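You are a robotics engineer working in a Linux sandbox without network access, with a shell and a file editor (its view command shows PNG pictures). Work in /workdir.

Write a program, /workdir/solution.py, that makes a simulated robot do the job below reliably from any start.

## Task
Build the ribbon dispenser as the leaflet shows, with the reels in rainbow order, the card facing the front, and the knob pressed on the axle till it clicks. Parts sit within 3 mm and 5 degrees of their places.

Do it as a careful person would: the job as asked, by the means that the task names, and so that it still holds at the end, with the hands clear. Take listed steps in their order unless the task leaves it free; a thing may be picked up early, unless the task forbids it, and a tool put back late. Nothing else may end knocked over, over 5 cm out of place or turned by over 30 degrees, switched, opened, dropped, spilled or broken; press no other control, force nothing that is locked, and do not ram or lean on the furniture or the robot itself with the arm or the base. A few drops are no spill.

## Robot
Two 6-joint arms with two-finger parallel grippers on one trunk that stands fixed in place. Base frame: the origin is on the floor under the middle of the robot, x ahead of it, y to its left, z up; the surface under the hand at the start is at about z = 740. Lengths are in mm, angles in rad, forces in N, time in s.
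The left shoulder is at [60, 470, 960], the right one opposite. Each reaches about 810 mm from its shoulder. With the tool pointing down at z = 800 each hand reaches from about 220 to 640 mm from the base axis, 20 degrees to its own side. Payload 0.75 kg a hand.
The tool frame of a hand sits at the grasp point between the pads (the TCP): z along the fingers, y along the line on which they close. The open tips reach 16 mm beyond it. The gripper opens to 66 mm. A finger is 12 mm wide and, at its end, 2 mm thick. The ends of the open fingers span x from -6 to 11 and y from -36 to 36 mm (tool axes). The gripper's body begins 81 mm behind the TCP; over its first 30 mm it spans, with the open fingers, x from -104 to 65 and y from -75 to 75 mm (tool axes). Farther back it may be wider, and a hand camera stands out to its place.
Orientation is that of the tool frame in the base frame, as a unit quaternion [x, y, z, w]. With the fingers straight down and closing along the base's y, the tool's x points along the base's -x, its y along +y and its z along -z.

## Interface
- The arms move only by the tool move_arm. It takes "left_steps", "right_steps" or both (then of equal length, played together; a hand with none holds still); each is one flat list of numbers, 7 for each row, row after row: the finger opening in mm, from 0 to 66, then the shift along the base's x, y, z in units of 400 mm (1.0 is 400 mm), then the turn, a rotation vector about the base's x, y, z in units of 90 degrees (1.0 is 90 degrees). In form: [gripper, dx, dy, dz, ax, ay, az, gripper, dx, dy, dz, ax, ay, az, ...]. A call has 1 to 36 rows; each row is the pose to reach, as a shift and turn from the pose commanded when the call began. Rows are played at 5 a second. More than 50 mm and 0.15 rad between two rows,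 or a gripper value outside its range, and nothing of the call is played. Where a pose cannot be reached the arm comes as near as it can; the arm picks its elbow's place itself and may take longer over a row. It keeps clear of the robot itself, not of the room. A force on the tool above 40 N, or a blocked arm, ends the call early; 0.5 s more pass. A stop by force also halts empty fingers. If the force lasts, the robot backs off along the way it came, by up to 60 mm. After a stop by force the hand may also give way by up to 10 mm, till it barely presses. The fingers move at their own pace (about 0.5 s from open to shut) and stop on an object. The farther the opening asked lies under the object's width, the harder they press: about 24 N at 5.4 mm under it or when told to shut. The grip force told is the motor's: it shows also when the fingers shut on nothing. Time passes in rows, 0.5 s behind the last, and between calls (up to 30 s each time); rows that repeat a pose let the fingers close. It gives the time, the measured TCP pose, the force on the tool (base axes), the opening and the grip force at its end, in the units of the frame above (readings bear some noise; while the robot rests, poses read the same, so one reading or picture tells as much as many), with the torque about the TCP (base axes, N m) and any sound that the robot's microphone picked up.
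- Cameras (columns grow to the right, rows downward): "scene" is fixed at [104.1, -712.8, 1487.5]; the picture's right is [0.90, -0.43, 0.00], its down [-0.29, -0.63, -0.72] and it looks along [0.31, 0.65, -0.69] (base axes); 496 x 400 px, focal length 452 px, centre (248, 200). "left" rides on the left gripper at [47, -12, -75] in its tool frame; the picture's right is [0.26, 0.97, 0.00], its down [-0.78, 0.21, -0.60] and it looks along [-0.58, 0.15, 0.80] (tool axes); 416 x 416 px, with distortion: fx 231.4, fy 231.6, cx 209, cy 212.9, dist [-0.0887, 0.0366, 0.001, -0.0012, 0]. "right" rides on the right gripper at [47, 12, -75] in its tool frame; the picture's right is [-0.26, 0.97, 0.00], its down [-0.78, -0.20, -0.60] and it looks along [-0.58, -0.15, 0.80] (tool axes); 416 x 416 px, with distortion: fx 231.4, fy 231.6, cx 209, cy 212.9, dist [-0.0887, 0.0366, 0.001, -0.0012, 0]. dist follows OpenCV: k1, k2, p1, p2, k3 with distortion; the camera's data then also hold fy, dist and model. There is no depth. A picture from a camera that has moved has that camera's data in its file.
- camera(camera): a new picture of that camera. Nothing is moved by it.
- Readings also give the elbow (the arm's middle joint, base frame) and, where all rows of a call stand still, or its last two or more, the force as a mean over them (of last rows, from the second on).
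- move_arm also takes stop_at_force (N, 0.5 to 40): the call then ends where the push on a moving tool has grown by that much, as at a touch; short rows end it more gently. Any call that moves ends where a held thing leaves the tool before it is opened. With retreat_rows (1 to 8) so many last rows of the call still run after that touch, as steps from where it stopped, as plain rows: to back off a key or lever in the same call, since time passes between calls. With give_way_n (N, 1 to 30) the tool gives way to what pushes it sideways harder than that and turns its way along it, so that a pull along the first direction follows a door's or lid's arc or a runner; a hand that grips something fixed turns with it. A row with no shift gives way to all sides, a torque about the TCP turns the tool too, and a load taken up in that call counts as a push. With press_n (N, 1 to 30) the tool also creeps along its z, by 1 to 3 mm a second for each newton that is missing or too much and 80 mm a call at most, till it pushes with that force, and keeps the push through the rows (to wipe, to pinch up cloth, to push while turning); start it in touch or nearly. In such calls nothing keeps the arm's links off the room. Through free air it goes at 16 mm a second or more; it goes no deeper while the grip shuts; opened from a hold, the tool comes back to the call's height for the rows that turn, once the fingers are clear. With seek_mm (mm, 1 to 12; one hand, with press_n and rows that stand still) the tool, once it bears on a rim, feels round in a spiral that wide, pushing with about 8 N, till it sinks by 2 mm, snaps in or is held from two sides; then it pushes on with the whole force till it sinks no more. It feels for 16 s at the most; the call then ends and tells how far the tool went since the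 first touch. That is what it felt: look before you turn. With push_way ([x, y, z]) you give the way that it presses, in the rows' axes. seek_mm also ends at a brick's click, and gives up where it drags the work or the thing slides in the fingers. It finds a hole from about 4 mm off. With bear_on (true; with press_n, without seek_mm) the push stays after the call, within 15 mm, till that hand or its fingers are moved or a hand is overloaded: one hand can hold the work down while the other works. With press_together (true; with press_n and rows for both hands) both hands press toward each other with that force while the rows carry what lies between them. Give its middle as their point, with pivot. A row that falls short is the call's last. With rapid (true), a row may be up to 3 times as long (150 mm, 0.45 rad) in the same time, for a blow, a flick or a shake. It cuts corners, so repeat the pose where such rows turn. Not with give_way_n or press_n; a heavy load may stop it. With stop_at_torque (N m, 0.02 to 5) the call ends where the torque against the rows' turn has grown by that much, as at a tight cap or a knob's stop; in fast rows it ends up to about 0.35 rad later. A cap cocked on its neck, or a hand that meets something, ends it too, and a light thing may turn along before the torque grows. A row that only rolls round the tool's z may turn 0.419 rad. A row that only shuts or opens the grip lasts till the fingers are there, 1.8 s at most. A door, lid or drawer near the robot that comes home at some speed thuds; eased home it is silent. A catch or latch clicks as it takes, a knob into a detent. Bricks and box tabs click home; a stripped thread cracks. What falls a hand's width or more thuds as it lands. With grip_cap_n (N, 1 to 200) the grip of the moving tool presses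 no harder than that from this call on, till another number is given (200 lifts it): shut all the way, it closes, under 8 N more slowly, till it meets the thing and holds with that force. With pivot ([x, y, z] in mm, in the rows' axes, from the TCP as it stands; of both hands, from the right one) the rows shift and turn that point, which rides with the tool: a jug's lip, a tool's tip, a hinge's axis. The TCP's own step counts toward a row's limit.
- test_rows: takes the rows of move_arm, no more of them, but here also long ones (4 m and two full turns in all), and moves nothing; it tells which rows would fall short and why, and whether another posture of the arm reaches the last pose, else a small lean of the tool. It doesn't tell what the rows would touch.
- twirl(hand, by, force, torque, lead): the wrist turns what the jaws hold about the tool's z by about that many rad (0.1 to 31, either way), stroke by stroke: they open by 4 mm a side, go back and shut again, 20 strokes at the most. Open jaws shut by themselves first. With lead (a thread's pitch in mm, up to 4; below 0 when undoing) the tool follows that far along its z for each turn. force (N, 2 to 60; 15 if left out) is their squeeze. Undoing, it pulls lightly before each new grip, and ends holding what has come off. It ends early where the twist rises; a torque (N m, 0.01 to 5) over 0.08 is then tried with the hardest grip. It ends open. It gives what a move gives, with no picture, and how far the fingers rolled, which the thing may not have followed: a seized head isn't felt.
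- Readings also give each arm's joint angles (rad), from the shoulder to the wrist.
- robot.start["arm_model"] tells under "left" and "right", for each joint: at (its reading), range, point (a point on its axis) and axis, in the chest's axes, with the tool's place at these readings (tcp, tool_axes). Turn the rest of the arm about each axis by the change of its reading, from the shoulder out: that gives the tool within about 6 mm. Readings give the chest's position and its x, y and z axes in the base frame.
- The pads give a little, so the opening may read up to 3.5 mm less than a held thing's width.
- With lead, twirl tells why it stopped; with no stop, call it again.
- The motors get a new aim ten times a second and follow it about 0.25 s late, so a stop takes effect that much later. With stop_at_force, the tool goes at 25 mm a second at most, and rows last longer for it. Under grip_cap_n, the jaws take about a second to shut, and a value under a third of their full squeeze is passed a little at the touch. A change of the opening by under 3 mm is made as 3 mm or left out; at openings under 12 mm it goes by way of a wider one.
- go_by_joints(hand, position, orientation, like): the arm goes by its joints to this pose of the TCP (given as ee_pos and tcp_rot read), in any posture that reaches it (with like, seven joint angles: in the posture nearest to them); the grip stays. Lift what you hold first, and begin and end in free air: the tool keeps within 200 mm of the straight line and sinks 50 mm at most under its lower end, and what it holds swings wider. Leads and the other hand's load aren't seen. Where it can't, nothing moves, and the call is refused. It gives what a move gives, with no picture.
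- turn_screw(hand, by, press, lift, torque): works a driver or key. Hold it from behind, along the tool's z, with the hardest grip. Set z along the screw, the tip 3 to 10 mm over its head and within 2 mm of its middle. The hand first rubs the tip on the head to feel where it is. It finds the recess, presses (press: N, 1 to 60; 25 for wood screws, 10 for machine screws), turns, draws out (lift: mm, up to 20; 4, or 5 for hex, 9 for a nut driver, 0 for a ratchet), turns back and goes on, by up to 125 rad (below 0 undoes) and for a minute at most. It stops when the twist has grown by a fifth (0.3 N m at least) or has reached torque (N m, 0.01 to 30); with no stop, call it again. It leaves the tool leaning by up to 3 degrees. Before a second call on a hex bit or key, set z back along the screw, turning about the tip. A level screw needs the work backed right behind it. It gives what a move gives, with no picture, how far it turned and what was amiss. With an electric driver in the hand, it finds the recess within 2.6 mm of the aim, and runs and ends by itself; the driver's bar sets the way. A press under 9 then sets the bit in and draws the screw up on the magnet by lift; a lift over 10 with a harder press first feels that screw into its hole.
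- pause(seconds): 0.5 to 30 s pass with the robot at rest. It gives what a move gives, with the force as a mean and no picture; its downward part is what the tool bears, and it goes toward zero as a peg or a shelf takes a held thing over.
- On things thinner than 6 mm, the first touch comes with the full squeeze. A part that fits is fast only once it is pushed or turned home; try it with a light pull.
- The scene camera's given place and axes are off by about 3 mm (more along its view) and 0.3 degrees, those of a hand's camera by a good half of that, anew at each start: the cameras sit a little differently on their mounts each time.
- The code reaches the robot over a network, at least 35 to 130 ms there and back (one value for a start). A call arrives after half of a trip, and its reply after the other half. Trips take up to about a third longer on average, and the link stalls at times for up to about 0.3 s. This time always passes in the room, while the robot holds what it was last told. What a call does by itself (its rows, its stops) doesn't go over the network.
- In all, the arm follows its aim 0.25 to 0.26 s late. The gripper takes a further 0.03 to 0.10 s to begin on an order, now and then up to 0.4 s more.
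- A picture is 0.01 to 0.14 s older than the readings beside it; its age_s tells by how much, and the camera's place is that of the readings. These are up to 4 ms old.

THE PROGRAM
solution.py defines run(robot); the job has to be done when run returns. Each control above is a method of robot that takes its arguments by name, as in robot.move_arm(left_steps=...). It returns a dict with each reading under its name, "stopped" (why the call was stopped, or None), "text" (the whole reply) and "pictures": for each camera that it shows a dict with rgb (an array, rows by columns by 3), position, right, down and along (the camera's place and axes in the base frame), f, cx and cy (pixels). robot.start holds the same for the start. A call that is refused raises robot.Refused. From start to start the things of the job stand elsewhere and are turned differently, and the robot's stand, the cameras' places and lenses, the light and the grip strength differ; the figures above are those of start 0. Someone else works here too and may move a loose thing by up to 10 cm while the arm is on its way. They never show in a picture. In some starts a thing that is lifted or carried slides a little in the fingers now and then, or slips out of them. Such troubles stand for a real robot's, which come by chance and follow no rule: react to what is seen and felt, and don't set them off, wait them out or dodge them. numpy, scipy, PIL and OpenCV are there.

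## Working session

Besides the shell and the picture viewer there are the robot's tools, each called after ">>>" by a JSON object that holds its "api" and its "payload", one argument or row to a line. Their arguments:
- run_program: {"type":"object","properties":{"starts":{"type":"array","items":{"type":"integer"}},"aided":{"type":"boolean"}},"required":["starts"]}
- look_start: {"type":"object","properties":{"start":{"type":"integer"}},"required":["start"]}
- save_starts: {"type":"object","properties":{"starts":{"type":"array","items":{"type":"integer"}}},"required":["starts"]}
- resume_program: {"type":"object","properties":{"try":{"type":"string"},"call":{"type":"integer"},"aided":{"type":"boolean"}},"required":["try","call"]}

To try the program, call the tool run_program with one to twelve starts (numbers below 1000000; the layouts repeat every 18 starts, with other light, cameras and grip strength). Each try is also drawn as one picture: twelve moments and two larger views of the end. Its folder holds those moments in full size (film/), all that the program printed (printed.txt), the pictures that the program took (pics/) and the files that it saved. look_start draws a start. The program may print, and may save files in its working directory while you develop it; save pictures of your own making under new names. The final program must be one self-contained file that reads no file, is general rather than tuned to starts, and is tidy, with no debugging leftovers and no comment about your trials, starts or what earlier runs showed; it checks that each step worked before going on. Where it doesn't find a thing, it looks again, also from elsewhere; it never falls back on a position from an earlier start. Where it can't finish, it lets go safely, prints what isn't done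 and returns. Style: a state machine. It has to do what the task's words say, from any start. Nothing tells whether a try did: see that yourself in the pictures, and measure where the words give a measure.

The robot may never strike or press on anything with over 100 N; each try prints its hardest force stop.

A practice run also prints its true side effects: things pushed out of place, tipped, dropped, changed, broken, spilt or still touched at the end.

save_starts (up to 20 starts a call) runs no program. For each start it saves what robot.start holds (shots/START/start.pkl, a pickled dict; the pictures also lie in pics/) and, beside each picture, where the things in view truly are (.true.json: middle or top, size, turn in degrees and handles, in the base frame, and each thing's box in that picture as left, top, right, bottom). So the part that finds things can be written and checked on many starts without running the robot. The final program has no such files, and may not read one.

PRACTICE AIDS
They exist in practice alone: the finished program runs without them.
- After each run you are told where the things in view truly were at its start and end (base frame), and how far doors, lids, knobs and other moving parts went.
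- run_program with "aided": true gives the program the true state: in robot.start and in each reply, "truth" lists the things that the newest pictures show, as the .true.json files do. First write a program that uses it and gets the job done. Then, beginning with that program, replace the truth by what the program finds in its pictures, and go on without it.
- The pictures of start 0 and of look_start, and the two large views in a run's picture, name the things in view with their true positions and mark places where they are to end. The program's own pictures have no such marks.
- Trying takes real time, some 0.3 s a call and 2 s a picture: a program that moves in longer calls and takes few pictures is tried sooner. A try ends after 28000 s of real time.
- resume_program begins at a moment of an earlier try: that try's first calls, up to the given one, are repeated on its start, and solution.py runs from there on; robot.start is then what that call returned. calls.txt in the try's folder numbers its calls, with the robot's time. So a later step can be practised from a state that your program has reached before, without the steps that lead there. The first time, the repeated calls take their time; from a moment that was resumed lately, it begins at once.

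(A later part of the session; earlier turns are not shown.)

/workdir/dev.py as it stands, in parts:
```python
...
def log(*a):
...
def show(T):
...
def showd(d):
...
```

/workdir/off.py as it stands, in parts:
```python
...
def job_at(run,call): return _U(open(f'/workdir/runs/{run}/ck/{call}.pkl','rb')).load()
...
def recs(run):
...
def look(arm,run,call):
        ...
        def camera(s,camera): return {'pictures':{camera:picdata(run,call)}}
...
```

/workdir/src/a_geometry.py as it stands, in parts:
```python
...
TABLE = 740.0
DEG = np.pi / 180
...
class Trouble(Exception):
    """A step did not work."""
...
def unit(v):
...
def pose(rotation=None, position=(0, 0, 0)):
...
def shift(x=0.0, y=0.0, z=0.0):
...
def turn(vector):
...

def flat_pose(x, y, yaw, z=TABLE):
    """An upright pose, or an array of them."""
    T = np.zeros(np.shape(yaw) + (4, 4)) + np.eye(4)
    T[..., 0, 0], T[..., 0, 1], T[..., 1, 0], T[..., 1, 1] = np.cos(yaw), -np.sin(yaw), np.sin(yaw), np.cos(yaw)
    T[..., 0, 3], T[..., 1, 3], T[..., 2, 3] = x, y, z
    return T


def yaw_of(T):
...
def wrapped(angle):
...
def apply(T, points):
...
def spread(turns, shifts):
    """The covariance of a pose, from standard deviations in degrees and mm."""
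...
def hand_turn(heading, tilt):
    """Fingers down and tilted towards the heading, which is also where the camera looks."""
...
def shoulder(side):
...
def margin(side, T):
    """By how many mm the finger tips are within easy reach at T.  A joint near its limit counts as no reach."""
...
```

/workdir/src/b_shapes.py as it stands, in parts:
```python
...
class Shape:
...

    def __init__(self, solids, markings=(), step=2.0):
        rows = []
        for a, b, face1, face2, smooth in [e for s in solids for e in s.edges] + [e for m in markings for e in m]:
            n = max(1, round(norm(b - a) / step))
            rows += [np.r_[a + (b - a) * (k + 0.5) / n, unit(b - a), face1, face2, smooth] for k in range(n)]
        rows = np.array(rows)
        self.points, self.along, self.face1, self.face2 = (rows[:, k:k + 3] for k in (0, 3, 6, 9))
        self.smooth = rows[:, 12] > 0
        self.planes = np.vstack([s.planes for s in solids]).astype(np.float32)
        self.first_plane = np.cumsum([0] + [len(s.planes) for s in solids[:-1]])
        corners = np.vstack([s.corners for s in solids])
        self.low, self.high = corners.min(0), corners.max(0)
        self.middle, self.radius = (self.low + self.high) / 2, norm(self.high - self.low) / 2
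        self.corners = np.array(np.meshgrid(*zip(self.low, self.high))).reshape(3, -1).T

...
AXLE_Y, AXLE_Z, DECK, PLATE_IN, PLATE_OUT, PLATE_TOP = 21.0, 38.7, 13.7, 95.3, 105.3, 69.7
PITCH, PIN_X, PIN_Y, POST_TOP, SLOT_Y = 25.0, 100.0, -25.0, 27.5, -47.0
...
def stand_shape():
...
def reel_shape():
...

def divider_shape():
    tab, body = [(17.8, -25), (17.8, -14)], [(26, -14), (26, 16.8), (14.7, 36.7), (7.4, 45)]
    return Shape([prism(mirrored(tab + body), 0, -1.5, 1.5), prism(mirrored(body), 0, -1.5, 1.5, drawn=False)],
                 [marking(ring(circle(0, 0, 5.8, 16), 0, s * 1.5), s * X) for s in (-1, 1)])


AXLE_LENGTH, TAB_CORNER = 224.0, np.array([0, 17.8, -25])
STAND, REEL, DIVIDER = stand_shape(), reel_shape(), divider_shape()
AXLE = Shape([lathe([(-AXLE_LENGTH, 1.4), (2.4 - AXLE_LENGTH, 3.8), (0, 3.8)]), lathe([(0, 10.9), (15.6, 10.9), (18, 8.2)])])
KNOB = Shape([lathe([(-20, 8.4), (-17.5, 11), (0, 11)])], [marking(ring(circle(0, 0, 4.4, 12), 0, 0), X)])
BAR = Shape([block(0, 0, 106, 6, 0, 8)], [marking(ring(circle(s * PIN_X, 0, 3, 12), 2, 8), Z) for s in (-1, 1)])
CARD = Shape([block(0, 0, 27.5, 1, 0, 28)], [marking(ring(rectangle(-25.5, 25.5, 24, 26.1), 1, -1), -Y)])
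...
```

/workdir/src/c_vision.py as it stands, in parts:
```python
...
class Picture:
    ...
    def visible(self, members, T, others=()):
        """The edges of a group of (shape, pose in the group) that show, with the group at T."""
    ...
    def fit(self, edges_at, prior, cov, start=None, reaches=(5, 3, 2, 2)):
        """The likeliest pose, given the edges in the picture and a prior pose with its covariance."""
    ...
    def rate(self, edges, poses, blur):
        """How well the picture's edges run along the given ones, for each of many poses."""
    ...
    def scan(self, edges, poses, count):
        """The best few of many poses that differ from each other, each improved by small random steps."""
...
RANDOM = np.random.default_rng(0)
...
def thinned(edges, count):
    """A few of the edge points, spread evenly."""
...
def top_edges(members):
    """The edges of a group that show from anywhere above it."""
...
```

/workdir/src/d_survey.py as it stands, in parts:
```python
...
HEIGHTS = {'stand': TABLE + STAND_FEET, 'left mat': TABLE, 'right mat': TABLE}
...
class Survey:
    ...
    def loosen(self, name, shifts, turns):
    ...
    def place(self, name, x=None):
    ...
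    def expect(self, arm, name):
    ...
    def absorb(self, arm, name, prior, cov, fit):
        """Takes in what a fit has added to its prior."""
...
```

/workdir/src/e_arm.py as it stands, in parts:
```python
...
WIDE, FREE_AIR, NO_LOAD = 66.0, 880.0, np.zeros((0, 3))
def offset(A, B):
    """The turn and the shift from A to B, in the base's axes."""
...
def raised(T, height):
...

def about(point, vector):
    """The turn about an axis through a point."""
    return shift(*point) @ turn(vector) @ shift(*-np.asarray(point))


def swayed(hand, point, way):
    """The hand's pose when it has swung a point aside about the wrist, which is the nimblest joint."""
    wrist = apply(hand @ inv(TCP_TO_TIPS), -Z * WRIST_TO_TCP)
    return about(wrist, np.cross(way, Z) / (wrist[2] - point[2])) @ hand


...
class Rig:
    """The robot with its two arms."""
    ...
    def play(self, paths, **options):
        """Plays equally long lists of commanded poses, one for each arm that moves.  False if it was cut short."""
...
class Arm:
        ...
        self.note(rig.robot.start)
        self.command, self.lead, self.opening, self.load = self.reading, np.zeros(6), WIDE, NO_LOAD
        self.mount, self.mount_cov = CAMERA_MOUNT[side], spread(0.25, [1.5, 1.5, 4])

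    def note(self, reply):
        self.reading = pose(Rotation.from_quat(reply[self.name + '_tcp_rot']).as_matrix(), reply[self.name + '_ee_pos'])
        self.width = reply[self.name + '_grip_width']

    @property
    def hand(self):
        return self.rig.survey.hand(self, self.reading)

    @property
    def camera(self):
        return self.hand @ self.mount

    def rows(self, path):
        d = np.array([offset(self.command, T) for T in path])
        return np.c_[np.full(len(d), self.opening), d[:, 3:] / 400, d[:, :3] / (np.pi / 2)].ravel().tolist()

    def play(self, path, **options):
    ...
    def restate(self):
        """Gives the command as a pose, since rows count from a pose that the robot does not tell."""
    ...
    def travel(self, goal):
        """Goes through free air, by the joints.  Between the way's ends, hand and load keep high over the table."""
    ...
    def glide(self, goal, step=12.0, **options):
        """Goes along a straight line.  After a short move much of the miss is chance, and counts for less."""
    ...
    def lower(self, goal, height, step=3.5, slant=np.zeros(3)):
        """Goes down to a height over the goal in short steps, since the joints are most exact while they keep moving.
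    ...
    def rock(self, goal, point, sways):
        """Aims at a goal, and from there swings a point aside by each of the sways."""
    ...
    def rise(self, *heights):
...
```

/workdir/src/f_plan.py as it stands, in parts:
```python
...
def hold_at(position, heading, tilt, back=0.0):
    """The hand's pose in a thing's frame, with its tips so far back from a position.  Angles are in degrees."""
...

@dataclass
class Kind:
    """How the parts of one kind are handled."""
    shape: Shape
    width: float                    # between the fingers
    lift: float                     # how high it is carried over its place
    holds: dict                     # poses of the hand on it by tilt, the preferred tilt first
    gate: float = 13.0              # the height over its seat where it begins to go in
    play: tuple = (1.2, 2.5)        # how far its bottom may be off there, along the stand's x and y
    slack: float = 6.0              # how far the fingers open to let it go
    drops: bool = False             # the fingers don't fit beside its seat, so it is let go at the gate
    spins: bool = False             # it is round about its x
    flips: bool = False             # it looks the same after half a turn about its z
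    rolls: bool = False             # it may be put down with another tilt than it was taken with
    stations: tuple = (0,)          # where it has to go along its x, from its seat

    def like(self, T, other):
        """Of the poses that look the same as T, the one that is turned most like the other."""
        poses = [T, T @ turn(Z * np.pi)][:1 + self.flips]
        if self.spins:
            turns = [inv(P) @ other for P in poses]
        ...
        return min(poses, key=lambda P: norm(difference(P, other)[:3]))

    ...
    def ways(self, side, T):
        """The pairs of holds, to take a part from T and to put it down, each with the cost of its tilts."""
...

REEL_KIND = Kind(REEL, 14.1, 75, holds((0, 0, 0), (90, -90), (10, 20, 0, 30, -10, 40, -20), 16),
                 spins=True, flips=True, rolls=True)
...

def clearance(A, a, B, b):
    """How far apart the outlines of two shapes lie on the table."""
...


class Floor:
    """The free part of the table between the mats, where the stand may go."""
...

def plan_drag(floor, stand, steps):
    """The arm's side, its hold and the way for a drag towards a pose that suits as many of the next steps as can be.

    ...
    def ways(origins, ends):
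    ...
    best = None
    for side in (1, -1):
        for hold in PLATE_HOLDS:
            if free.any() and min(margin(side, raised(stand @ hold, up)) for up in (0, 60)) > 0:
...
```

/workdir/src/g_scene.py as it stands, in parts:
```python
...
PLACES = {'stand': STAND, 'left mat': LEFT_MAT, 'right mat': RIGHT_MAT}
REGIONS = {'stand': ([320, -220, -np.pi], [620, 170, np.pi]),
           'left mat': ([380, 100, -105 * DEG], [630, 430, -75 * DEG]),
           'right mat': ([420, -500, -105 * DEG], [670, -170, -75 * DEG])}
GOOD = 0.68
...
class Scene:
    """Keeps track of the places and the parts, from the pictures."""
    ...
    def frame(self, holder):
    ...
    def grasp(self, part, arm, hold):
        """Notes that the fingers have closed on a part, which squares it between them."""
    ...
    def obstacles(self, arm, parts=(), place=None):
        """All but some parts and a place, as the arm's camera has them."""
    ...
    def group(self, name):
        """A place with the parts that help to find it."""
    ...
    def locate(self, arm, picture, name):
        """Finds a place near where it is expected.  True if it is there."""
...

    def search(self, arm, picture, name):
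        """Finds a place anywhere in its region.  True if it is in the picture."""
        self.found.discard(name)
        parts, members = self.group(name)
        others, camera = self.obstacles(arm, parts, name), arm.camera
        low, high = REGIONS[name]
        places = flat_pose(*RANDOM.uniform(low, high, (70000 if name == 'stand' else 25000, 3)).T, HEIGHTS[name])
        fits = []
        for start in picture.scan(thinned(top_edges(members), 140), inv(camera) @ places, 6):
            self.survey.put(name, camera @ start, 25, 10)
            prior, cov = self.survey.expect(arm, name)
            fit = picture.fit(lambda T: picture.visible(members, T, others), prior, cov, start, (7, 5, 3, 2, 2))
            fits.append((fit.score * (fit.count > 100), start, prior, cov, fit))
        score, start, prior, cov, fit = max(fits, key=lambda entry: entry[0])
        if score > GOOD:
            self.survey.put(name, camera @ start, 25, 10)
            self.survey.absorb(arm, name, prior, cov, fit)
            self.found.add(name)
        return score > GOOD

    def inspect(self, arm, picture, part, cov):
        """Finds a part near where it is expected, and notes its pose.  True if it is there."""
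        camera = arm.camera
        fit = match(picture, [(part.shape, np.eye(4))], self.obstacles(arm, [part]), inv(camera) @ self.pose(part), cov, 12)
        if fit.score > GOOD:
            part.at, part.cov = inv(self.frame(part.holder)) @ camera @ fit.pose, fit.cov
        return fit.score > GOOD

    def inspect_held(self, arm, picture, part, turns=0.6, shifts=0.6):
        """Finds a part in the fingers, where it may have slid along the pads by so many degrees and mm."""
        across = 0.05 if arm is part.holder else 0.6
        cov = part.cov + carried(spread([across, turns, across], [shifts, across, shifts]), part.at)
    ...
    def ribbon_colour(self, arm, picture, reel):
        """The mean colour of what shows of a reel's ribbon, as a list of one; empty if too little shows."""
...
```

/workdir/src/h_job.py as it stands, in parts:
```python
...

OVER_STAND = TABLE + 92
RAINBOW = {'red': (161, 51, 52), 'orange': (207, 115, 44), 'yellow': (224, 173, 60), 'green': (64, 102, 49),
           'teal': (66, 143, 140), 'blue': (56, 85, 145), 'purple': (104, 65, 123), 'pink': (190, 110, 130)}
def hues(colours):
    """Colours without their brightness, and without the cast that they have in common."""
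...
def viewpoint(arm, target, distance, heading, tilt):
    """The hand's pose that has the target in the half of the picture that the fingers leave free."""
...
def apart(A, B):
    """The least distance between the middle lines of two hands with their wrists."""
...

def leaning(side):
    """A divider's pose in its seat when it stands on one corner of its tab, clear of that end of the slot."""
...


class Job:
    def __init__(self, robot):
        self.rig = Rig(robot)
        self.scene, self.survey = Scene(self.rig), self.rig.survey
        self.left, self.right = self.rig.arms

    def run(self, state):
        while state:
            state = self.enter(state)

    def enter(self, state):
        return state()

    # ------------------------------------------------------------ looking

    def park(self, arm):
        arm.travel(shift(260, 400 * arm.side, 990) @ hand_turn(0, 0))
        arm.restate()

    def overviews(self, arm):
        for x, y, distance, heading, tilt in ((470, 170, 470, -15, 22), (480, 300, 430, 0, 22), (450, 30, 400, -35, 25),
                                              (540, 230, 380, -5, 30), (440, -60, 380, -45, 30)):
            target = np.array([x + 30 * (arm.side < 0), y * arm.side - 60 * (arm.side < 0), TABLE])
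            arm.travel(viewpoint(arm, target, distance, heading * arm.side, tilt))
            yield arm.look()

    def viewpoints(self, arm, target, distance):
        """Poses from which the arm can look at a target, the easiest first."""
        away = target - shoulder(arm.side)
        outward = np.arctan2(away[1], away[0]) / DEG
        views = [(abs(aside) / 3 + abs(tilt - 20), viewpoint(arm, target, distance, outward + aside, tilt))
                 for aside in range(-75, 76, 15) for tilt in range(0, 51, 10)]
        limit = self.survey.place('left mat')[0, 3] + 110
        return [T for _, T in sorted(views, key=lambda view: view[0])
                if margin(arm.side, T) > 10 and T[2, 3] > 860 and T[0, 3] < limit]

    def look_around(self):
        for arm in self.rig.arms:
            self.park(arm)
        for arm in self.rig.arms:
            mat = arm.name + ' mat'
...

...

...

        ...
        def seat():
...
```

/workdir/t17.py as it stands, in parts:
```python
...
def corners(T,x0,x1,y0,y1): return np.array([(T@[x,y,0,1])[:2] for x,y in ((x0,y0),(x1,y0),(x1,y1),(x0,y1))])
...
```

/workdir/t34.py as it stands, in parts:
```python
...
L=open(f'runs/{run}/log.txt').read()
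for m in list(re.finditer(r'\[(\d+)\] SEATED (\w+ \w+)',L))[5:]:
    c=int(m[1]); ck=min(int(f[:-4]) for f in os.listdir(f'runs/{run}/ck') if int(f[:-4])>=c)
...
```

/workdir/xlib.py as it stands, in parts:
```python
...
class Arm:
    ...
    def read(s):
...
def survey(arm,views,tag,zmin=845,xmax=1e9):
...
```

```bash
cd /workdir; cat > t35.py <<'E'
from off import *
from off import _match
import copy,re
run='025_start18'; R=recs(run)
CROWN=copy.copy(DIVIDER); k=DIVIDER.points[:,2]>20
for a in ('points','along','face1','face2','smooth'): setattr(CROWN,a,getattr(DIVIDER,a)[k])
L=open(f'runs/{run}/log.txt').read()
cams=[c for c in R if R[c][0]=='camera' and 1000<c<1180]
cks=sorted(int(f[:-4]) for f in os.listdir(f'runs/{run}/ck'))
ims=[]
for cc in (1009,1096,1105,1127,1179):
    cc=min(cams,key=lambda c:abs(c-cc)); job=job_at(run,min(c for c in cks if c>=cc) if cc<1140 else max(c for c in cks if c<cc))
    arm=job.left if R[cc][1]['camera']=='left' else job.right
    pic=look(arm,run,cc); job.survey.loosen('stand',8,2); ok=job.scene.locate(arm,pic,'stand'); S=job.survey.place('stand')
    if not ok: print(cc,'no stand'); continue
    print(cc,arm.name,'eye',apply(inv(S),arm.camera[:3,3]))
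    for part in job.scene.dividers[::2]:
        if part.holder!='stand': continue
        ob=job.scene.obstacles(arm,[part]); row=[]
        for H in (np.eye(4),shift(z=7),leaning(1),leaning(-1)):
            prior=inv(arm.camera)@S@part.seat@H
            f=pic.fit(lambda T:pic.visible([(CROWN,np.eye(4))],T,ob),prior,spread(0.8,0.8),None,(3,2)); e=pic.visible([(CROWN,np.eye(4))],prior,ob)
            row.append('%.2f/%.2f'%(f.score,pic.rate(e,f.pose[None],0.8)[0] if len(e.points) else 0))
        print('  ',part.name,'n%d'%f.count,*row)
E
OMP_NUM_THREADS=1 python3 t35.py
```

```text
1009 left eye [293.8  35.9 265.2]
   divider 1 n20 0.69/0.16 0.36/0.15 0.50/0.18 0.62/0.21
   divider 3 n22 0.48/0.13 0.42/0.11 0.22/-0.07 0.41/0.17
   divider 5 n23 0.44/-0.03 0.15/-0.03 0.20/0.00 0.43/0.10
1096 left eye [ 286.3 -102.2  268.6]
   divider 1 n16 0.89/0.33 0.41/0.24 0.22/0.13 0.47/0.34
   divider 3 n19 0.89/0.58 0.15/0.24 0.20/0.20 0.28/0.36
   divider 5 n20 0.88/0.48 0.64/0.38 0.18/0.10 0.26/0.30
   divider 7 n25 0.77/0.39 0.66/0.32 0.14/0.07 0.35/0.26
1105 no stand
1133 right eye [142.    7.7 233. ]
   divider 1 n22 0.69/0.37 0.43/0.25 0.44/0.36 0.22/0.18
   divider 3 n24 0.64/0.34 0.28/0.22 0.31/0.31 0.32/0.20
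   divider 5 n43 0.65/0.38 0.59/0.32 0.50/0.43 0.54/0.28
   divider 7 n68 0.69/0.31 0.43/0.19 0.42/0.27 0.40/0.19
1179 left eye [  55.5 -174.8  239.4]
   divider 1 n0 0.00/0.00 0.00/0.00 0.00/0.00 0.00/0.00
   divider 3 n0 0.00/0.00 0.00/0.00 0.00/0.00 0.00/0.00
   divider 5 n53 0.72/0.48 0.44/0.20 0.42/0.20 0.70/0.39
   divider 7 n50 0.81/0.51 0.64/0.26 0.67/0.26 0.79/0.45
```

```bash
cd /workdir; cp -r src src_bak1; python3 - <<'E'
p='src/h_job.py'; s=open(p).read()
head=s[:s.index('def leaning(side)')]
body='''class Job:
    """The state machine.  Each state is a method that returns the next one."""

    def __init__(self, robot):
        self.rig = Rig(robot)
        self.scene, self.survey = Scene(self.rig), self.rig.survey
        self.left, self.right = self.rig.arms
        self.todo, self.hold, self.troubles = list(self.scene.parts), None, 0

    def run(self, state):
        while state:
            try:
                state = self.enter(state)
            except (Trouble, self.rig.robot.Refused) as trouble:
                print(f'Trouble: {trouble}.')
                log('TROUBLE', trouble)
                self.troubles += 1
                state = self.recover if self.troubles <= PATIENCE else self.give_up

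    def enter(self, state):
        return state()

    @property
    def stand(self):
        return self.survey.place('stand')

    def other(self, arm):
        return self.right if arm is self.left else self.left

    def park(self, arm):
        arm.travel(shift(260, 400 * arm.side, 990) @ hand_turn(0, 0))
        arm.restate()

    def use(self, arm):
        """Clears the other arm out of the way."""
        other = self.other(arm)
        if other.hand[1, 3] * other.side < 380:
            self.park(other)
        return arm

    # ------------------------------------------------------------ looking

    def overviews(self, arm):
        for x, y, distance, heading, tilt in ((470, 170, 470, -15, 22), (480, 300, 430, 0, 22), (450, 30, 400, -35, 25),
                                              (540, 230, 380, -5, 30), (440, -60, 380, -45, 30)):
            target = np.array([x + 30 * (arm.side < 0), y * arm.side - 60 * (arm.side < 0), TABLE])
            yield viewpoint(arm, target, distance, heading * arm.side, tilt)

    def viewpoints(self, arm, target, distance):
        """Poses from which the arm can look at a target, the easiest first."""
        away = target - shoulder(arm.side)
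        outward = np.arctan2(away[1], away[0]) / DEG
        views = [(abs(aside) / 3 + abs(tilt - 20), viewpoint(arm, target, distance, outward + aside, tilt))
                 for aside in range(-75, 76, 15) for tilt in range(0, 51, 10)]
        limit = self.survey.place('left mat')[0, 3] + 110
        return [T for _, T in sorted(views, key=lambda view: view[0])
                if margin(arm.side, T) > 10 and T[2, 3] > 860 and T[0, 3] < limit]

    def round_about(self, arm, name, distance):
        """Three poses from which the arm sees a place from different sides."""
        views = self.viewpoints(arm, apply(self.survey.place(name), PLACES[name].middle), distance)
        chosen = views[:1]
        while 0 < len(chosen) < 3:
            chosen.append(max(views, key=lambda T: min(norm(offset(T, other)[:3]) for other in chosen)))
        return chosen

    def side_views(self, arm, part, target, hands=()):
        """Three poses, clear of the given hands, from which the arm sees a part at a target slantwise."""
        middle, faces = apply(target, part.shape.middle), (target @ part.kind.hold)[:3, 1]

        def room(T):
            return min([200] + [apart(T, hand) for hand in hands])

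        def worth(T):
            sight = unit(middle - apply(T, arm.mount[:3, 3]))
            return room(T) / 300 + sight[2] / 2 - abs(abs(unit(sight * (1, 1, 0)) @ faces) - 0.78)

        views = [T for T in self.viewpoints(arm, middle + Z * 25, 300) if room(T) > 165]
        return sorted(views, key=worth, reverse=True)[:12:5]

    def see(self, arm, place, part=None, cov=None):
        """Takes a picture and finds a place in it, and a part."""
        picture = arm.look()
        found = self.scene.locate(arm, picture, place)
        return found and (part is None or self.scene.inspect(arm, picture, part, cov))

    def look_around(self):
        for arm in self.rig.arms:
            self.park(arm)
        for arm in self.rig.arms:
            mat = arm.name + ' mat'
            for T in self.overviews(arm):
                arm.travel(T)
                picture = arm.look()
                for name in (mat, 'stand'):
                    if name not in self.scene.found:
                        self.scene.search(arm, picture, name)
                if mat in self.scene.found:
                    break
            else:
                raise Trouble(f'the {mat} was not found')
            self.park(arm)
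        if 'stand' not in self.scene.found:
            self.find('stand')
        return self.calibrate

    def calibrate(self):
        """Looks at the mats and the stand from several sides, and tells the reels by their colours."""
        colours = {reel: [] for reel in self.scene.reels}
        for arm in self.rig.arms:
            for name, distance in ((arm.name + ' mat', 280), ('stand', 260)):
                for T in self.round_about(arm, name, distance):
                    arm.travel(T)
                    picture = arm.look()
                    if (self.scene.locate(arm, picture, name) or self.scene.search(arm, picture, name)) and name == 'left mat':
                        for reel in colours:
                            colours[reel] += self.scene.ribbon_colour(arm, picture, reel)
            self.park(arm)
        if not all(colours.values()):
            raise Trouble('not all reels were seen')
        seen = hues([np.median(samples, 0) for samples in colours.values()])
        order = linear_sum_assignment(norm(hues(list(RAINBOW.values()))[:, None] - seen, axis=2) ** 2)[1]
        reels = self.todo[:8] = [self.scene.reels[k] for k in order]
        for k, (colour, reel) in enumerate(zip(RAINBOW, reels)):
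            reel.name, reel.seat = f'{colour} reel', shift(PITCH * (k - 3.5), AXLE_Y, AXLE_Z)
        reels[0].kind = reels[-1].kind = END_REEL_KIND
        return self.choose

    def find(self, name):
        """Looks for a place that may have been moved, from near by and then from afar."""
        arms = [arm for arm in self.rig.arms if name in ('stand', arm.name + ' mat') and not self.threading(arm)]
        for arm in sorted(arms, key=lambda arm: len(arm.load)):
            near = self.round_about(arm, name, 320) if name in self.scene.found else []
            for T in near + list(self.overviews(arm)):
                arm.travel(T)
                picture = arm.look()
                self.survey.loosen(name, 6, 2)
                if self.scene.locate(arm, picture, name) or self.scene.search(arm, picture, name):
                    return self.park(arm)
            self.park(arm)
        if arms:
            raise Trouble(f'the {name} was not found')

    # ------------------------------------------------------------ the order of work

    def ease(self, part):
        """The function that gives, for poses of the stand, the margin with which a part can be put in."""
        holds = [self.hold] if part.holder is part.arm else [way[2] for way in part.kind.ways(part.arm.side, self.scene.pose(part))]
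        if not holds:
            raise Trouble(f'the {part.name} is out of reach')

        def margins(stands):
            best = np.max([part.kind.ease(part.arm.side, stands @ part.seat, hold, part.kind.stations) for hold in holds], 0)
            if part is self.scene.knob:
                return np.minimum(best, np.max([AXLE_KIND.ease(-1, stands @ self.scene.axle.seat, hold) for hold in BACKINGS], 0))
            return best
        return margins

    def choose(self):
        if not self.todo:
            return self.finish
        part = self.todo[0]
        if part.holder is not part.arm:
            return self.take if self.ease(part)(self.stand) >= 0 else self.drag_stand
        if self.ease(part)(self.stand) < -12 and not self.threading(part.arm):
            return self.drag_stand
        return {self.scene.axle: self.thread, self.scene.knob: self.mount_knob}.get(part, self.put)

    def drag_stand(self):
        """Drags the stand by an end plate to where the hands reach it."""
        floor = Floor(self.survey.place('left mat'), self.survey.place('right mat'))
        sides = [arm.side for arm in self.rig.arms if not len(arm.load)]
        side, hold, end = plan_drag(floor, self.stand, [self.ease(part) for part in self.todo], sides)
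        arm = self.use(self.left if side > 0 else self.right)
        arm.opening = WIDE
        arm.travel(raised(self.stand @ hold, 100))
        for height in (60, 42):
            self.survey.loosen('stand', 2, 1)
            if not self.see(arm, 'stand'):
                raise Trouble('the stand is not where it was')
            arm.glide(raised(self.stand @ hold, height))
        arm.lower(self.stand @ hold, 0, 7)
        arm.grip(0, 4)
        if not 54 < arm.width < 63:
            raise Trouble('the stand was missed')
        self.survey.loosen('stand', 2, 2)
        self.see(arm, 'stand')
        grip, now = inv(self.stand) @ arm.hand, np.r_[self.stand[:2, 3], yaw_of(self.stand)]
        d = np.r_[end[:2] - now[:2], wrapped(end[2] - now[2])]
        try:
            for share in np.linspace(0, 1, int(norm(d * [1, 1, 150]) / 30) + 2):
                arm.glide(flat_pose(*(now + d * share), HEIGHTS['stand'] + 3) @ grip)
            arm.glide(flat_pose(*end, HEIGHTS['stand']) @ grip)
        finally:
            self.survey.put('stand', arm.hand @ inv(grip), 4, 3)
        arm.grip(WIDE)
        arm.rise(12, 30, 60, 100)
        if not self.see(arm, 'stand'):
            raise Trouble('the stand is not where it was dragged')
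        return self.choose

    # ------------------------------------------------------------ taking a part

    def reach_for(self, part, hold):
        """Brings the open fingers down round a part, and shuts them."""
        arm, kind = part.arm, part.kind

        def goal():
            T = self.scene.pose(part)
            return flat_pose(T[0, 3], T[1, 3], yaw_of(T), T[2, 3]) @ hold

        crowded = part.holder == 'stand' and kind not in (AXLE_KIND, KNOB_KIND)
        arm.opening = WIDE
        arm.travel(raised(goal(), max(kind.lift, 60)))
        for height in (42, 26):
            self.survey.loosen(part.holder, *((4, 1) if height > 30 else (0.3, 0.1)))
            if not self.see(arm, part.holder, part, spread(1.5, 1.5)):
                raise Trouble(f'the {part.name} is not where it was')
            if height < 30 or crowded:
                arm.opening = kind.width + (kind.slack if crowded else 20)
            arm.glide(raised(goal(), height))
        if not arm.lower(goal(), 0, 5):
            raise Trouble(f'the fingers do not get round the {part.name}')
        arm.grip(0, 4)
        if not max(kind.width - 3.6, kind.width / 4) < arm.width < kind.width + 2:
            raise Trouble(f'the {part.name} was missed')

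    def take(self):
        part = self.todo[0]
        arm, kind = self.use(part.arm), part.kind
        _, hold, self.hold = min(kind.ways(arm.side, self.scene.pose(part)), key=lambda way: way[0] - min(
            kind.ease(arm.side, self.stand @ part.seat, way[2], kind.stations), 20) / 2)
        self.reach_for(part, hold)
        self.scene.grasp(part, arm, hold)
        if not self.threading(arm):
            arm.rise(10, 25, kind.lift)
        self.scene.inspect_held(arm, arm.look(), part, 1.5, 1)
        return self.choose

    # ------------------------------------------------------------ a part in the hand

    def post_witness(self, part, target):
        """Brings the other hand to where its camera sees from the side how a part hangs in the fingers."""
        arm = self.other(part.arm)
        for T in self.side_views(arm, part, target, (part.arm.hand, self.carried_to(part, target))):
            arm.travel(T)
            picture = arm.look()
            self.survey.loosen('stand', 2, 1)
            if self.scene.locate(arm, picture, 'stand') and self.scene.inspect_held(arm, picture, part, 8, 5):
                return

    def watch(self, part, shifts=0.5, turns=0.3):
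        """Has both cameras find the stand, which may have moved by so much, and the part in the hand."""
        self.survey.loosen('stand', shifts, turns)
        pictures = {arm: arm.look() for arm in (part.arm, self.other(part.arm))}
        if part.arm.width < part.kind.width / 4:
            raise Trouble(f'the {part.name} is not in the hand')
        if not any([self.scene.locate(arm, picture, 'stand') for arm, picture in pictures.items()]):
            self.survey.loosen('stand', 5, 2)
            if not any([self.scene.locate(arm, picture, 'stand') for arm, picture in pictures.items()]):
                raise Trouble('the stand is not where it was')
        for arm, picture in pictures.items():
            self.scene.inspect_held(arm, picture, part)

    def carried_to(self, part, target):
        """The pose of the hand that has the part at a target, held about as planned."""
        return part.kind.like(target, target @ self.hold @ part.at) @ inv(part.at)

    def miss(self, part, target):
        """How far each corner of the part's bottom lies from where it would at the target, along the stand's axes."""
        now = part.kind.like(self.scene.pose(part), target)
        feet = part.shape.corners[part.shape.corners[:, 2] == part.shape.low[2]]
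        return (apply(now, feet) - apply(target, feet)) @ self.stand[:3, :3]

    def foot(self, part):
        return apply(self.scene.pose(part), part.shape.middle) + Z * (part.shape.low - part.shape.middle)

    # ------------------------------------------------------------ putting a part in from above

    def lean(self, part):
        """The side to which a divider leans as it goes in, so that its tab enters corner first; 0 for other parts."""
        if part.kind is not DIVIDER_KIND:
            return 0
        hands = {side: self.carried_to(part, self.stand @ part.seat @ leaning(side)) for side in (-1, 1)}
        return max(hands, key=lambda side: min(margin(part.arm.side, raised(hands[side], 70)), 20) - 10 * hands[side][2, 2])

    def centre(self, part, target):
        """Swings a part to hang right over the target.  True if it does."""
        for _ in range(5):
            miss = self.miss(part, target) * (1, 1, 0)
            log('GATE', part.name, self.miss(part, target).mean(0))
            if (np.abs(miss[:, :2]) < part.kind.play).all():
                return True
            foot, skew = self.foot(part), offset(part.arm.hand, self.carried_to(part, target))[2]
            part.arm.glide(swayed(about(foot, Z * skew) @ part.arm.hand, foot, self.stand[:3, :3] @ -miss.mean(0)))
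        return False

    def sink(self, part, target, height):
        """Lowers a part to a height over the target.  Where it bears on a rim, the wrist rocks it.  True if it is down."""
        arm, goal = part.arm, self.carried_to(part, target)
        for reach in (0, 5, 9):
            if reach:
                sways = np.outer([0.5, 1, 0.5, 0, -0.5, -1, -0.5, 0, 0], reach * goal[:3, 1])
                log('SWEEP', reach, self.miss(part, target).mean(0))
                arm.rock(raised(goal, arm.hand[2, 3] - goal[2, 3] - 3), self.foot(part), sways)
                log('SWEPT', self.miss(part, target).mean(0))
            arm.lower(goal, height)
            if arm.hand[2, 3] - goal[2, 3] < max(height, 0) + 3:
                return True
        return False

    def slide_in(self, part, target, side):
        """Dips a leaning divider's low corner into the slot, slides it to the slot's end, and lowers the other corner."""
        arm, goal = part.arm, self.carried_to(part, target)
        corner = apply(target, TAB_CORNER * (1, side, 1))
        over = swayed(goal, corner, 6.5 * side * self.stand[:3, 1])
        drop = corner[2] - apply(over @ inv(goal), corner)[2]
        if not self.sink(part, target, 3 + drop / 2):
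            return False
        log('SWAY', self.miss(part, target).mean(0))
        arm.glide(raised(over, arm.hand[2, 3] - goal[2, 3]))
        arm.lower(raised(over, drop), -3, 3)
        log('SWAYED', self.miss(part, target).mean(0))
        return arm.hand[2, 3] - over[2, 3] - drop < 3.5

    def put(self):
        part = self.todo[0]
        arm, kind, side = part.arm, part.kind, self.lean(part)
        inward = -np.sign(part.seat[0, 3]) * kind.drops

        def target(height=0):
            return self.stand @ shift(inward * (0.3 + max(height - 25, 0) * 0.12)) @ part.seat @ leaning(side)

        def goal(height=0):
            return self.carried_to(part, target(height))

        self.use(arm).travel(raised(goal(kind.lift), kind.lift))
        for _ in range(4):
            self.post_witness(part, target())
            self.watch(part)
            arm.glide(raised(goal(kind.lift - 12), kind.lift - 12))
            for height, step in ((kind.gate + 26, 9), (kind.gate + 10, 5.5)):
                arm.lower(goal(height), height, step, self.stand[:3, 0] * inward * 0.12)
                self.watch(part)
            arm.lower(goal(), kind.gate)
            if self.centre(part, target()):
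                if kind.drops or (self.slide_in(part, target(), side) if side else self.sink(part, target(), -1.5)):
                    log('DOWN', part.name, self.miss(part, target()).mean(0))
                    return self.let_go
            arm.rise(10, kind.lift - (arm.hand[2, 3] - goal()[2, 3]))
        raise Trouble(f'the {part.name} did not go in')

    # ------------------------------------------------------------ the axle and its knob

    def tip(self):
        """Where the axle's tip is, from the mouth of the hole in the right end plate."""
        axle = self.scene.axle
        return apply(inv(self.stand @ axle.seat) @ self.scene.pose(axle), -X * AXLE_LENGTH)

    def threading(self, arm):
        """Whether the arm holds the axle, and that is in the stand."""
        return self.scene.axle.holder is arm and self.tip()[0] < 0 and norm(self.tip()[1:]) < 20

    def thread(self):
        """Feeds the axle through the stand.  Where its tip catches, it is drawn back and aimed anew."""
        axle, arm = self.scene.axle, self.right

        def goal(depth, aside=(0, 0)):
            slope = np.cross(-X, np.r_[0, aside]) / max(depth, 60)
            return self.carried_to(axle, self.stand @ axle.seat @ turn(slope) @ shift(AXLE_LENGTH - depth))

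        if not self.threading(arm):
            self.use(arm).travel(raised(goal(-31), 60))
        self.post_witness(axle, self.stand @ axle.seat @ shift(70))
        self.watch(axle, 2, 1)
        if not self.threading(arm):
            arm.lower(goal(-31), 0, 12)
            arm.glide(goal(-20))
            self.watch(axle)
        for aside in ASIDES:
            while -self.tip()[0] < AXLE_LENGTH - 4:
                if self.tip()[0] > 0:
                    for gap in (9, 7, 5.5, 4.5, 4, 3.5, 3, 2.5):
                        arm.glide(goal(-gap))
                        log('TIP', self.tip())
                        if gap < 5 and norm(self.tip()[1:]) < 1.3:
                            break
                    depths = (1, 4, 7)
                else:
                    depths = np.minimum(np.array([6, 12, 18]) - self.tip()[0], AXLE_LENGTH + 2)
                for depth in depths:
                    arm.glide(goal(depth, aside))
                self.watch(axle, 4, 1.5)
                log('TIP', depths[-1], self.tip(), 'stand', show(self.stand))
                if -self.tip()[0] < depths[-1] - 6:
                    break
            else:
                return self.let_go
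            arm.glide(goal(-self.tip()[0] - 12))
            self.watch(axle, 4, 1.5)
        raise Trouble('the axle does not go through')

    def mount_knob(self):
        """Holds the axle by its head, and sets the knob on its tip."""
        knob, axle, left = self.scene.knob, self.scene.axle, self.left

        def target(gap):
            return self.stand @ knob.seat @ shift(-gap)

        def goal(gap):
            return self.carried_to(knob, target(gap))

        self.use(left).travel(raised(goal(40), 40))
        self.post_witness(knob, target(20))
        self.watch(knob, 2, 1)
        left.lower(goal(40), 0, 10)
        left.glide(goal(30))
        self.watch(knob)
        self.park(self.right)
        self.reach_for(axle, max(BACKINGS, key=lambda hold: min(AXLE_KIND.ease(-1, self.stand @ axle.seat, hold), 20)))
        self.watch(knob, 2, 1)
        for gap in (24, 20, 18, 17, 16.5, 16, 15.5, 15):
            left.glide(goal(gap))
            log('TIP', self.miss(knob, target(0)).mean(0))
            if gap < 20 and norm(self.miss(knob, target(gap)).mean(0)[1:]) < 1.2:
                break
        for gap in (12, 8, 4):
            left.glide(goal(gap))
            log('TIP', self.miss(knob, target(0)).mean(0), 'right', apply(inv(self.stand), self.right.hand[:3, 3]))
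        return self.press

    def press(self):
        knob, left, right = self.scene.knob, self.left, self.right
        for force in (12, 20, 30):
            self.rig.play({left: [left.command] * 15, right: [right.command] * 15}, press_n=force, press_together=True)
            log('TIP', force, self.miss(knob, self.stand @ knob.seat).mean(0), 'right', apply(inv(self.stand), right.hand[:3, 3]), self.rig.reply['left_wrist_force'], self.rig.reply['right_wrist_force'])
            if 'click' in self.rig.reply['text']:
                break
        return None

    # ------------------------------------------------------------ after a part is in

    def draw_out(self, arm, slack):
        """Opens the fingers a little, and lifts them clear of the stand."""
        arm.grip(min(arm.width + slack, WIDE))
        arm.rise(10, max(22, OVER_STAND - arm.hand[2, 3]))
        arm.opening = WIDE
        arm.rise(50)

    def let_go(self):
        part = self.todo[0]
        part.holder, part.at = 'stand', part.kind.like(part.seat, inv(self.stand) @ self.scene.pose(part))
        self.draw_out(part.arm, part.kind.slack)
        return self.confirm

    def confirm(self):
        """Looks whether the part has come to rest in its seat or otherwise.  If otherwise, it is put in again."""
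        part = self.todo[0]
        rests, scores = [part.at] + [part.seat @ T for T in part.kind.mishaps], []
        self.survey.loosen('stand', 3, 1)
        for view in [None] + self.side_views(part.arm, part, self.stand @ part.seat):
            arm = self.other(part.arm) if view is None else self.use(part.arm)
            if view is not None:
                arm.travel(view)
            picture = arm.look()
            if self.scene.locate(arm, picture, 'stand'):
                scores += self.scene.compare(arm, picture, part, rests)
            mean = np.mean(scores, 0) if scores else np.zeros(len(rests))
            log('SEATED', part.name, arm.name, (np.array(scores[-1:]) * 100).astype(int))
            if mean[0] > max(0.6, mean[1:].max() + 0.08):
                break
        if mean[0] < max(0.45, mean.max() - 0.05):
            part.at = rests[mean.argmax()]
            raise Trouble(f'the {part.name} does not sit right')
        self.todo.pop(0)
        self.troubles = 0
        return self.choose

    def finish(self):
        for arm in self.rig.arms:
            self.park(arm)
        print('The dispenser is built.')

    # ------------------------------------------------------------ trouble

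    def withdraw(self, arm):
        """Brings a hand to its resting place, with the part that it holds."""
        part = self.todo[0]
        if part.holder is arm and arm.width < part.kind.width / 4:
            part.holder, part.at, arm.load = 'stand', inv(self.stand) @ self.scene.pose(part), NO_LOAD
        if self.threading(arm):
            return
        if part.holder is not arm:
            if arm.hand[2, 3] < OVER_STAND + 20:
                self.draw_out(arm, 6)
            arm.opening = WIDE
        elif arm.hand[2, 3] < OVER_STAND + 50:
            if part is self.scene.knob and norm(self.miss(part, self.stand @ part.seat).mean(0)) < 25:
                arm.glide(self.carried_to(part, self.stand @ part.seat @ shift(-30)))
            arm.rise(10, OVER_STAND + 60 - arm.hand[2, 3])
        self.park(arm)

    def recover(self):
        """Draws the hands back, and looks for the stand and the mats anew."""
        for arm in self.rig.arms:
            self.withdraw(arm)
        if self.todo[0].seat is None:
            return self.look_around
        for name in PLACES:
            self.find(name)
        return self.choose

    def give_up(self):
        print('Not done:', ', '.join(part.name for part in self.todo))
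'''
head=head.replace("OVER_STAND = TABLE + 92\n","""OVER_STAND, PATIENCE = TABLE + 92, 5
ASIDES = [(0, 0), (0, -1.5), (0, 0), (2, -1), (-2, -1), (0, 2), (3, 0), (-3, 0), (0, -3), (0, 0)]
""")
open(p,'w').write(head+body)

p='src/f_plan.py'; s=open(p).read()
s=s.replace('''@dataclass
class Kind:''','''def leaning(side, angle=9.0, clear=2.3):
    """A divider's pose in its seat when it stands on one corner of its tab, so far clear of that end of the slot."""
    return shift(y=-clear * side) @ about(TAB_CORNER * (1, side, 1), X * -angle * DEG * side)


@dataclass
class Kind:''')
s=s.replace('''    gate: float = 13.0 ''','''    mishaps: tuple                  # poses, from its seat, in which it may come to rest if it does not go in
    gate: float = 13.0 ''')
s=s.replace('''    def like(self, T, other):''','''    @property
    def hold(self):
        return next(iter(self.holds.values()))[0]

    def like(self, T, other):''')
a=s.index('REEL_KIND = Kind('); b=s.index('def clearance')
s=s[:a]+'''REEL_KIND = Kind(REEL, 14.1, 75, holds((0, 0, 0), (90, -90), (10, 20, 0, 30, -10, 40, -20), 16), (shift(z=9),),
                 spins=True, flips=True, rolls=True)
END_REEL_KIND = Kind(REEL, 14.1, 75, holds((0, 0, 0), (90, -90), (0, 10, 20, -10, 30, -20), 16), (shift(z=9),),
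                     20, (1.1, 2.5), drops=True, spins=True, flips=True, rolls=True)
DIVIDER_KIND = Kind(DIVIDER, 3, 85, holds((0, 0, 29), (90, -90), (10, 15, 5, 20, 0, 25, 30, -10, 35, 40, -20)),
                    (shift(z=8), leaning(1, 11, 1.5), leaning(-1, 11, 1.5)), 14, (1.2, 2.0), flips=True)
AXLE_KIND = Kind(AXLE, 21.8, 30, holds((7, 0, -5), (180,), (25, 30, 20, 35, 40)), (shift(12),),
                 slack=14, spins=True, stations=(0, 255))
KNOB_KIND = Kind(KNOB, 22, 30, holds((-7, 0, -3), (0,), (40, 35, 30, 25, 20)), (shift(-7),),
                 slack=14, spins=True, stations=(0, -40))
BAR_KIND = Kind(BAR, 12, 65, holds((0, 0, 1.5), (180, 0), (10, 20, 0, 30)),
                (shift(z=11), *(about(X * s * PIN_X, Y * s * 0.055) for s in (-1, 1))), 15, (0.9, 1.1), 5, flips=True)
CARD_KIND = Kind(CARD, 2, 70, holds((0, 0, 15), (0,), (10, 20, 0, 30)),
                 tuple(about(X * s * 27.5, Y * s * 0.13) for s in (-1, 1)), 11, (1.3, 0.8))
BACKINGS = [hold_at((7, 0, -5), 180, tilt) for tilt in (40, 35, 30, 25, 20)]


'''+s[b:]
s=s.replace("def plan_drag(floor, stand, steps):","def plan_drag(floor, stand, steps, sides):").replace("    for side in (1, -1):\n        for hold in PLATE","    for side in sides:\n        for hold in PLATE")
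open(p,'w').write(s)

p='src/g_scene.py'; s=open(p).read()
a=s.index('    def search(self'); b=s.index('    def inspect(self')
s=s[:a]+'''    def search(self, arm, picture, name):
        """Finds a place anywhere in its region.  True if it is in the picture."""
        parts, members = self.group(name)
        others, camera = self.obstacles(arm, parts, name), arm.camera
        low, high = REGIONS[name]
        places = flat_pose(*RANDOM.uniform(low, high, (90000 if name == 'stand' else 40000, 3)).T, HEIGHTS[name])
        loaded = [(part.shape, part.at) for part in self.parts if part.holder == name and part not in parts]
        others = self.obstacles(arm, [part for part in self.parts if part.holder == name], name)
        before, fits = (self.survey.x.copy(), self.survey.P.copy()), []
        for start in picture.scan(thinned(top_edges(members + loaded), 140), inv(camera) @ places, 6):
            self.survey.put(name, camera @ start, 25, 10)
            prior, cov = self.survey.expect(arm, name)
            fit = picture.fit(lambda T: picture.visible(members, T, others + [(shape, T @ at) for shape, at in loaded]),
                              prior, cov, start, (7, 5, 3, 2, 2))
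            fits.append((fit.score * (fit.count > 100), start, prior, cov, fit))
        score, start, prior, cov, fit = max(fits, key=lambda entry: entry[0])
        self.survey.x, self.survey.P = before
        if score > GOOD:
            self.survey.put(name, camera @ start, 25, 10)
            self.survey.absorb(arm, name, prior, cov, fit)
            self.found.add(name)
        return score > GOOD

    def compare(self, arm, picture, part, rests):
        """How well a part shows at each of some poses in the stand, as a list of one; empty if it is hidden."""
        members, others = [(CROWN if part.shape is DIVIDER else part.shape, np.eye(4))], self.obstacles(arm, [part])
        fits = [picture.fit(lambda T: picture.visible(members, T, others), inv(arm.camera) @ self.frame('stand') @ rest,
                            spread([0.8, 1.3, 0.8], 0.9), None, (3, 2)) for rest in rests]
        return [[fit.score for fit in fits]] if fits[0].count > 12 else []

'''+s[b:]
s=s.replace("        others, camera = self.obstacles(arm, parts, name), arm.camera\n        low, high","        camera = arm.camera\n        low, high")
s=s.replace("'stand': ([320, -220, -np.pi], [620, 170, np.pi])","'stand': ([310, -230, -np.pi], [630, 210, np.pi])")
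s=s.replace("([380, 100, -105 * DEG], [630, 430, -75 * DEG])","([370, 100, -112 * DEG], [640, 450, -68 * DEG])").replace("([420, -500, -105 * DEG], [670, -170, -75 * DEG])","([410, -510, -112 * DEG], [680, -160, -68 * DEG])")
open(p,'w').write(s)

p='src/b_shapes.py'; s=open(p).read()
s=s.replace("    def __init__(self, solids, markings=(), step=2.0):","    def __init__(self, solids, markings=(), step=2.0, above=-np.inf):")
s=s.replace("        rows = np.array(rows)\n","        rows = np.array([row for row in rows if row[2] > above])\n")
s=s.replace("def divider_shape():","def divider_shape(above=-np.inf):").replace("s * 1.5), s * X) for s in (-1, 1)])","s * 1.5), s * X) for s in (-1, 1)], above=above)")
s=s.replace("STAND, REEL, DIVIDER = stand_shape(), reel_shape(), divider_shape()","STAND, REEL, DIVIDER, CROWN = stand_shape(), reel_shape(), divider_shape(), divider_shape(above=20)")
open(p,'w').write(s)

p='src/e_arm.py'; s=open(p).read()
a=s.index('def about('); b=s.index('def swayed(')
ab=s[a:b]; s=s[:a]+s[b:]
open(p,'w').write(s)
p='src/a_geometry.py'; s=open(p).read()
s=s.replace("def flat_pose(",ab+"def flat_pose(")
open(p,'w').write(s)
E
cat >> dev.py <<'E'
Job.troubles = 0
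E
cat > t36.py <<'E'
from off import *
import time
run='025_start18'; R=recs(run)
cams=[c for c in R if R[c][0]=='camera']
cks=sorted(int(f[:-4]) for f in os.listdir(f'runs/{run}/ck'))
L=open(f'runs/{run}/log.txt').read()
import re
for m in list(re.finditer(r'\[(\d+)\] SEATED (\w+ \w+)',L))[1::2]:
    cc=int(m[1]); job=job_at(run,min(c for c in cks if c>=cc))
    arm=job.left if R[cc][1]['camera']=='left' else job.right
    pic=look(arm,run,cc); S=job.stand; job.survey.put('stand',shift(50,50)@S,5,5); t=time.time()
    ok=job.scene.search(arm,pic,'stand'); print(m[2],ok,showd(offset(S,job.stand)),'%.1fs'%(time.time()-t))
E
OMP_NUM_THREADS=1 python3 t36.py
```

```text
orange reel False [50. 50.  0.] r[ 0.  0. -0.] 1.5s
green reel True [-0.1  0.1 -0. ] r[ 0.   0.  -0.1] 1.3s
blue reel True [-0.7  0.1 -0. ] r[0. 0. 0.] 1.3s
pink reel True [ 0.1 -0.2 -0. ] r[ 0.   0.  -0.1] 1.4s
divider 2 False [50. 50.  0.] r[ 0.  0. -0.] 1.2s
divider 4 True [0.1 0.1 0. ] r[0. 0. 0.] 1.2s
divider 6 False [50. 50.  0.] r[0. 0. 0.] 1.3s
```

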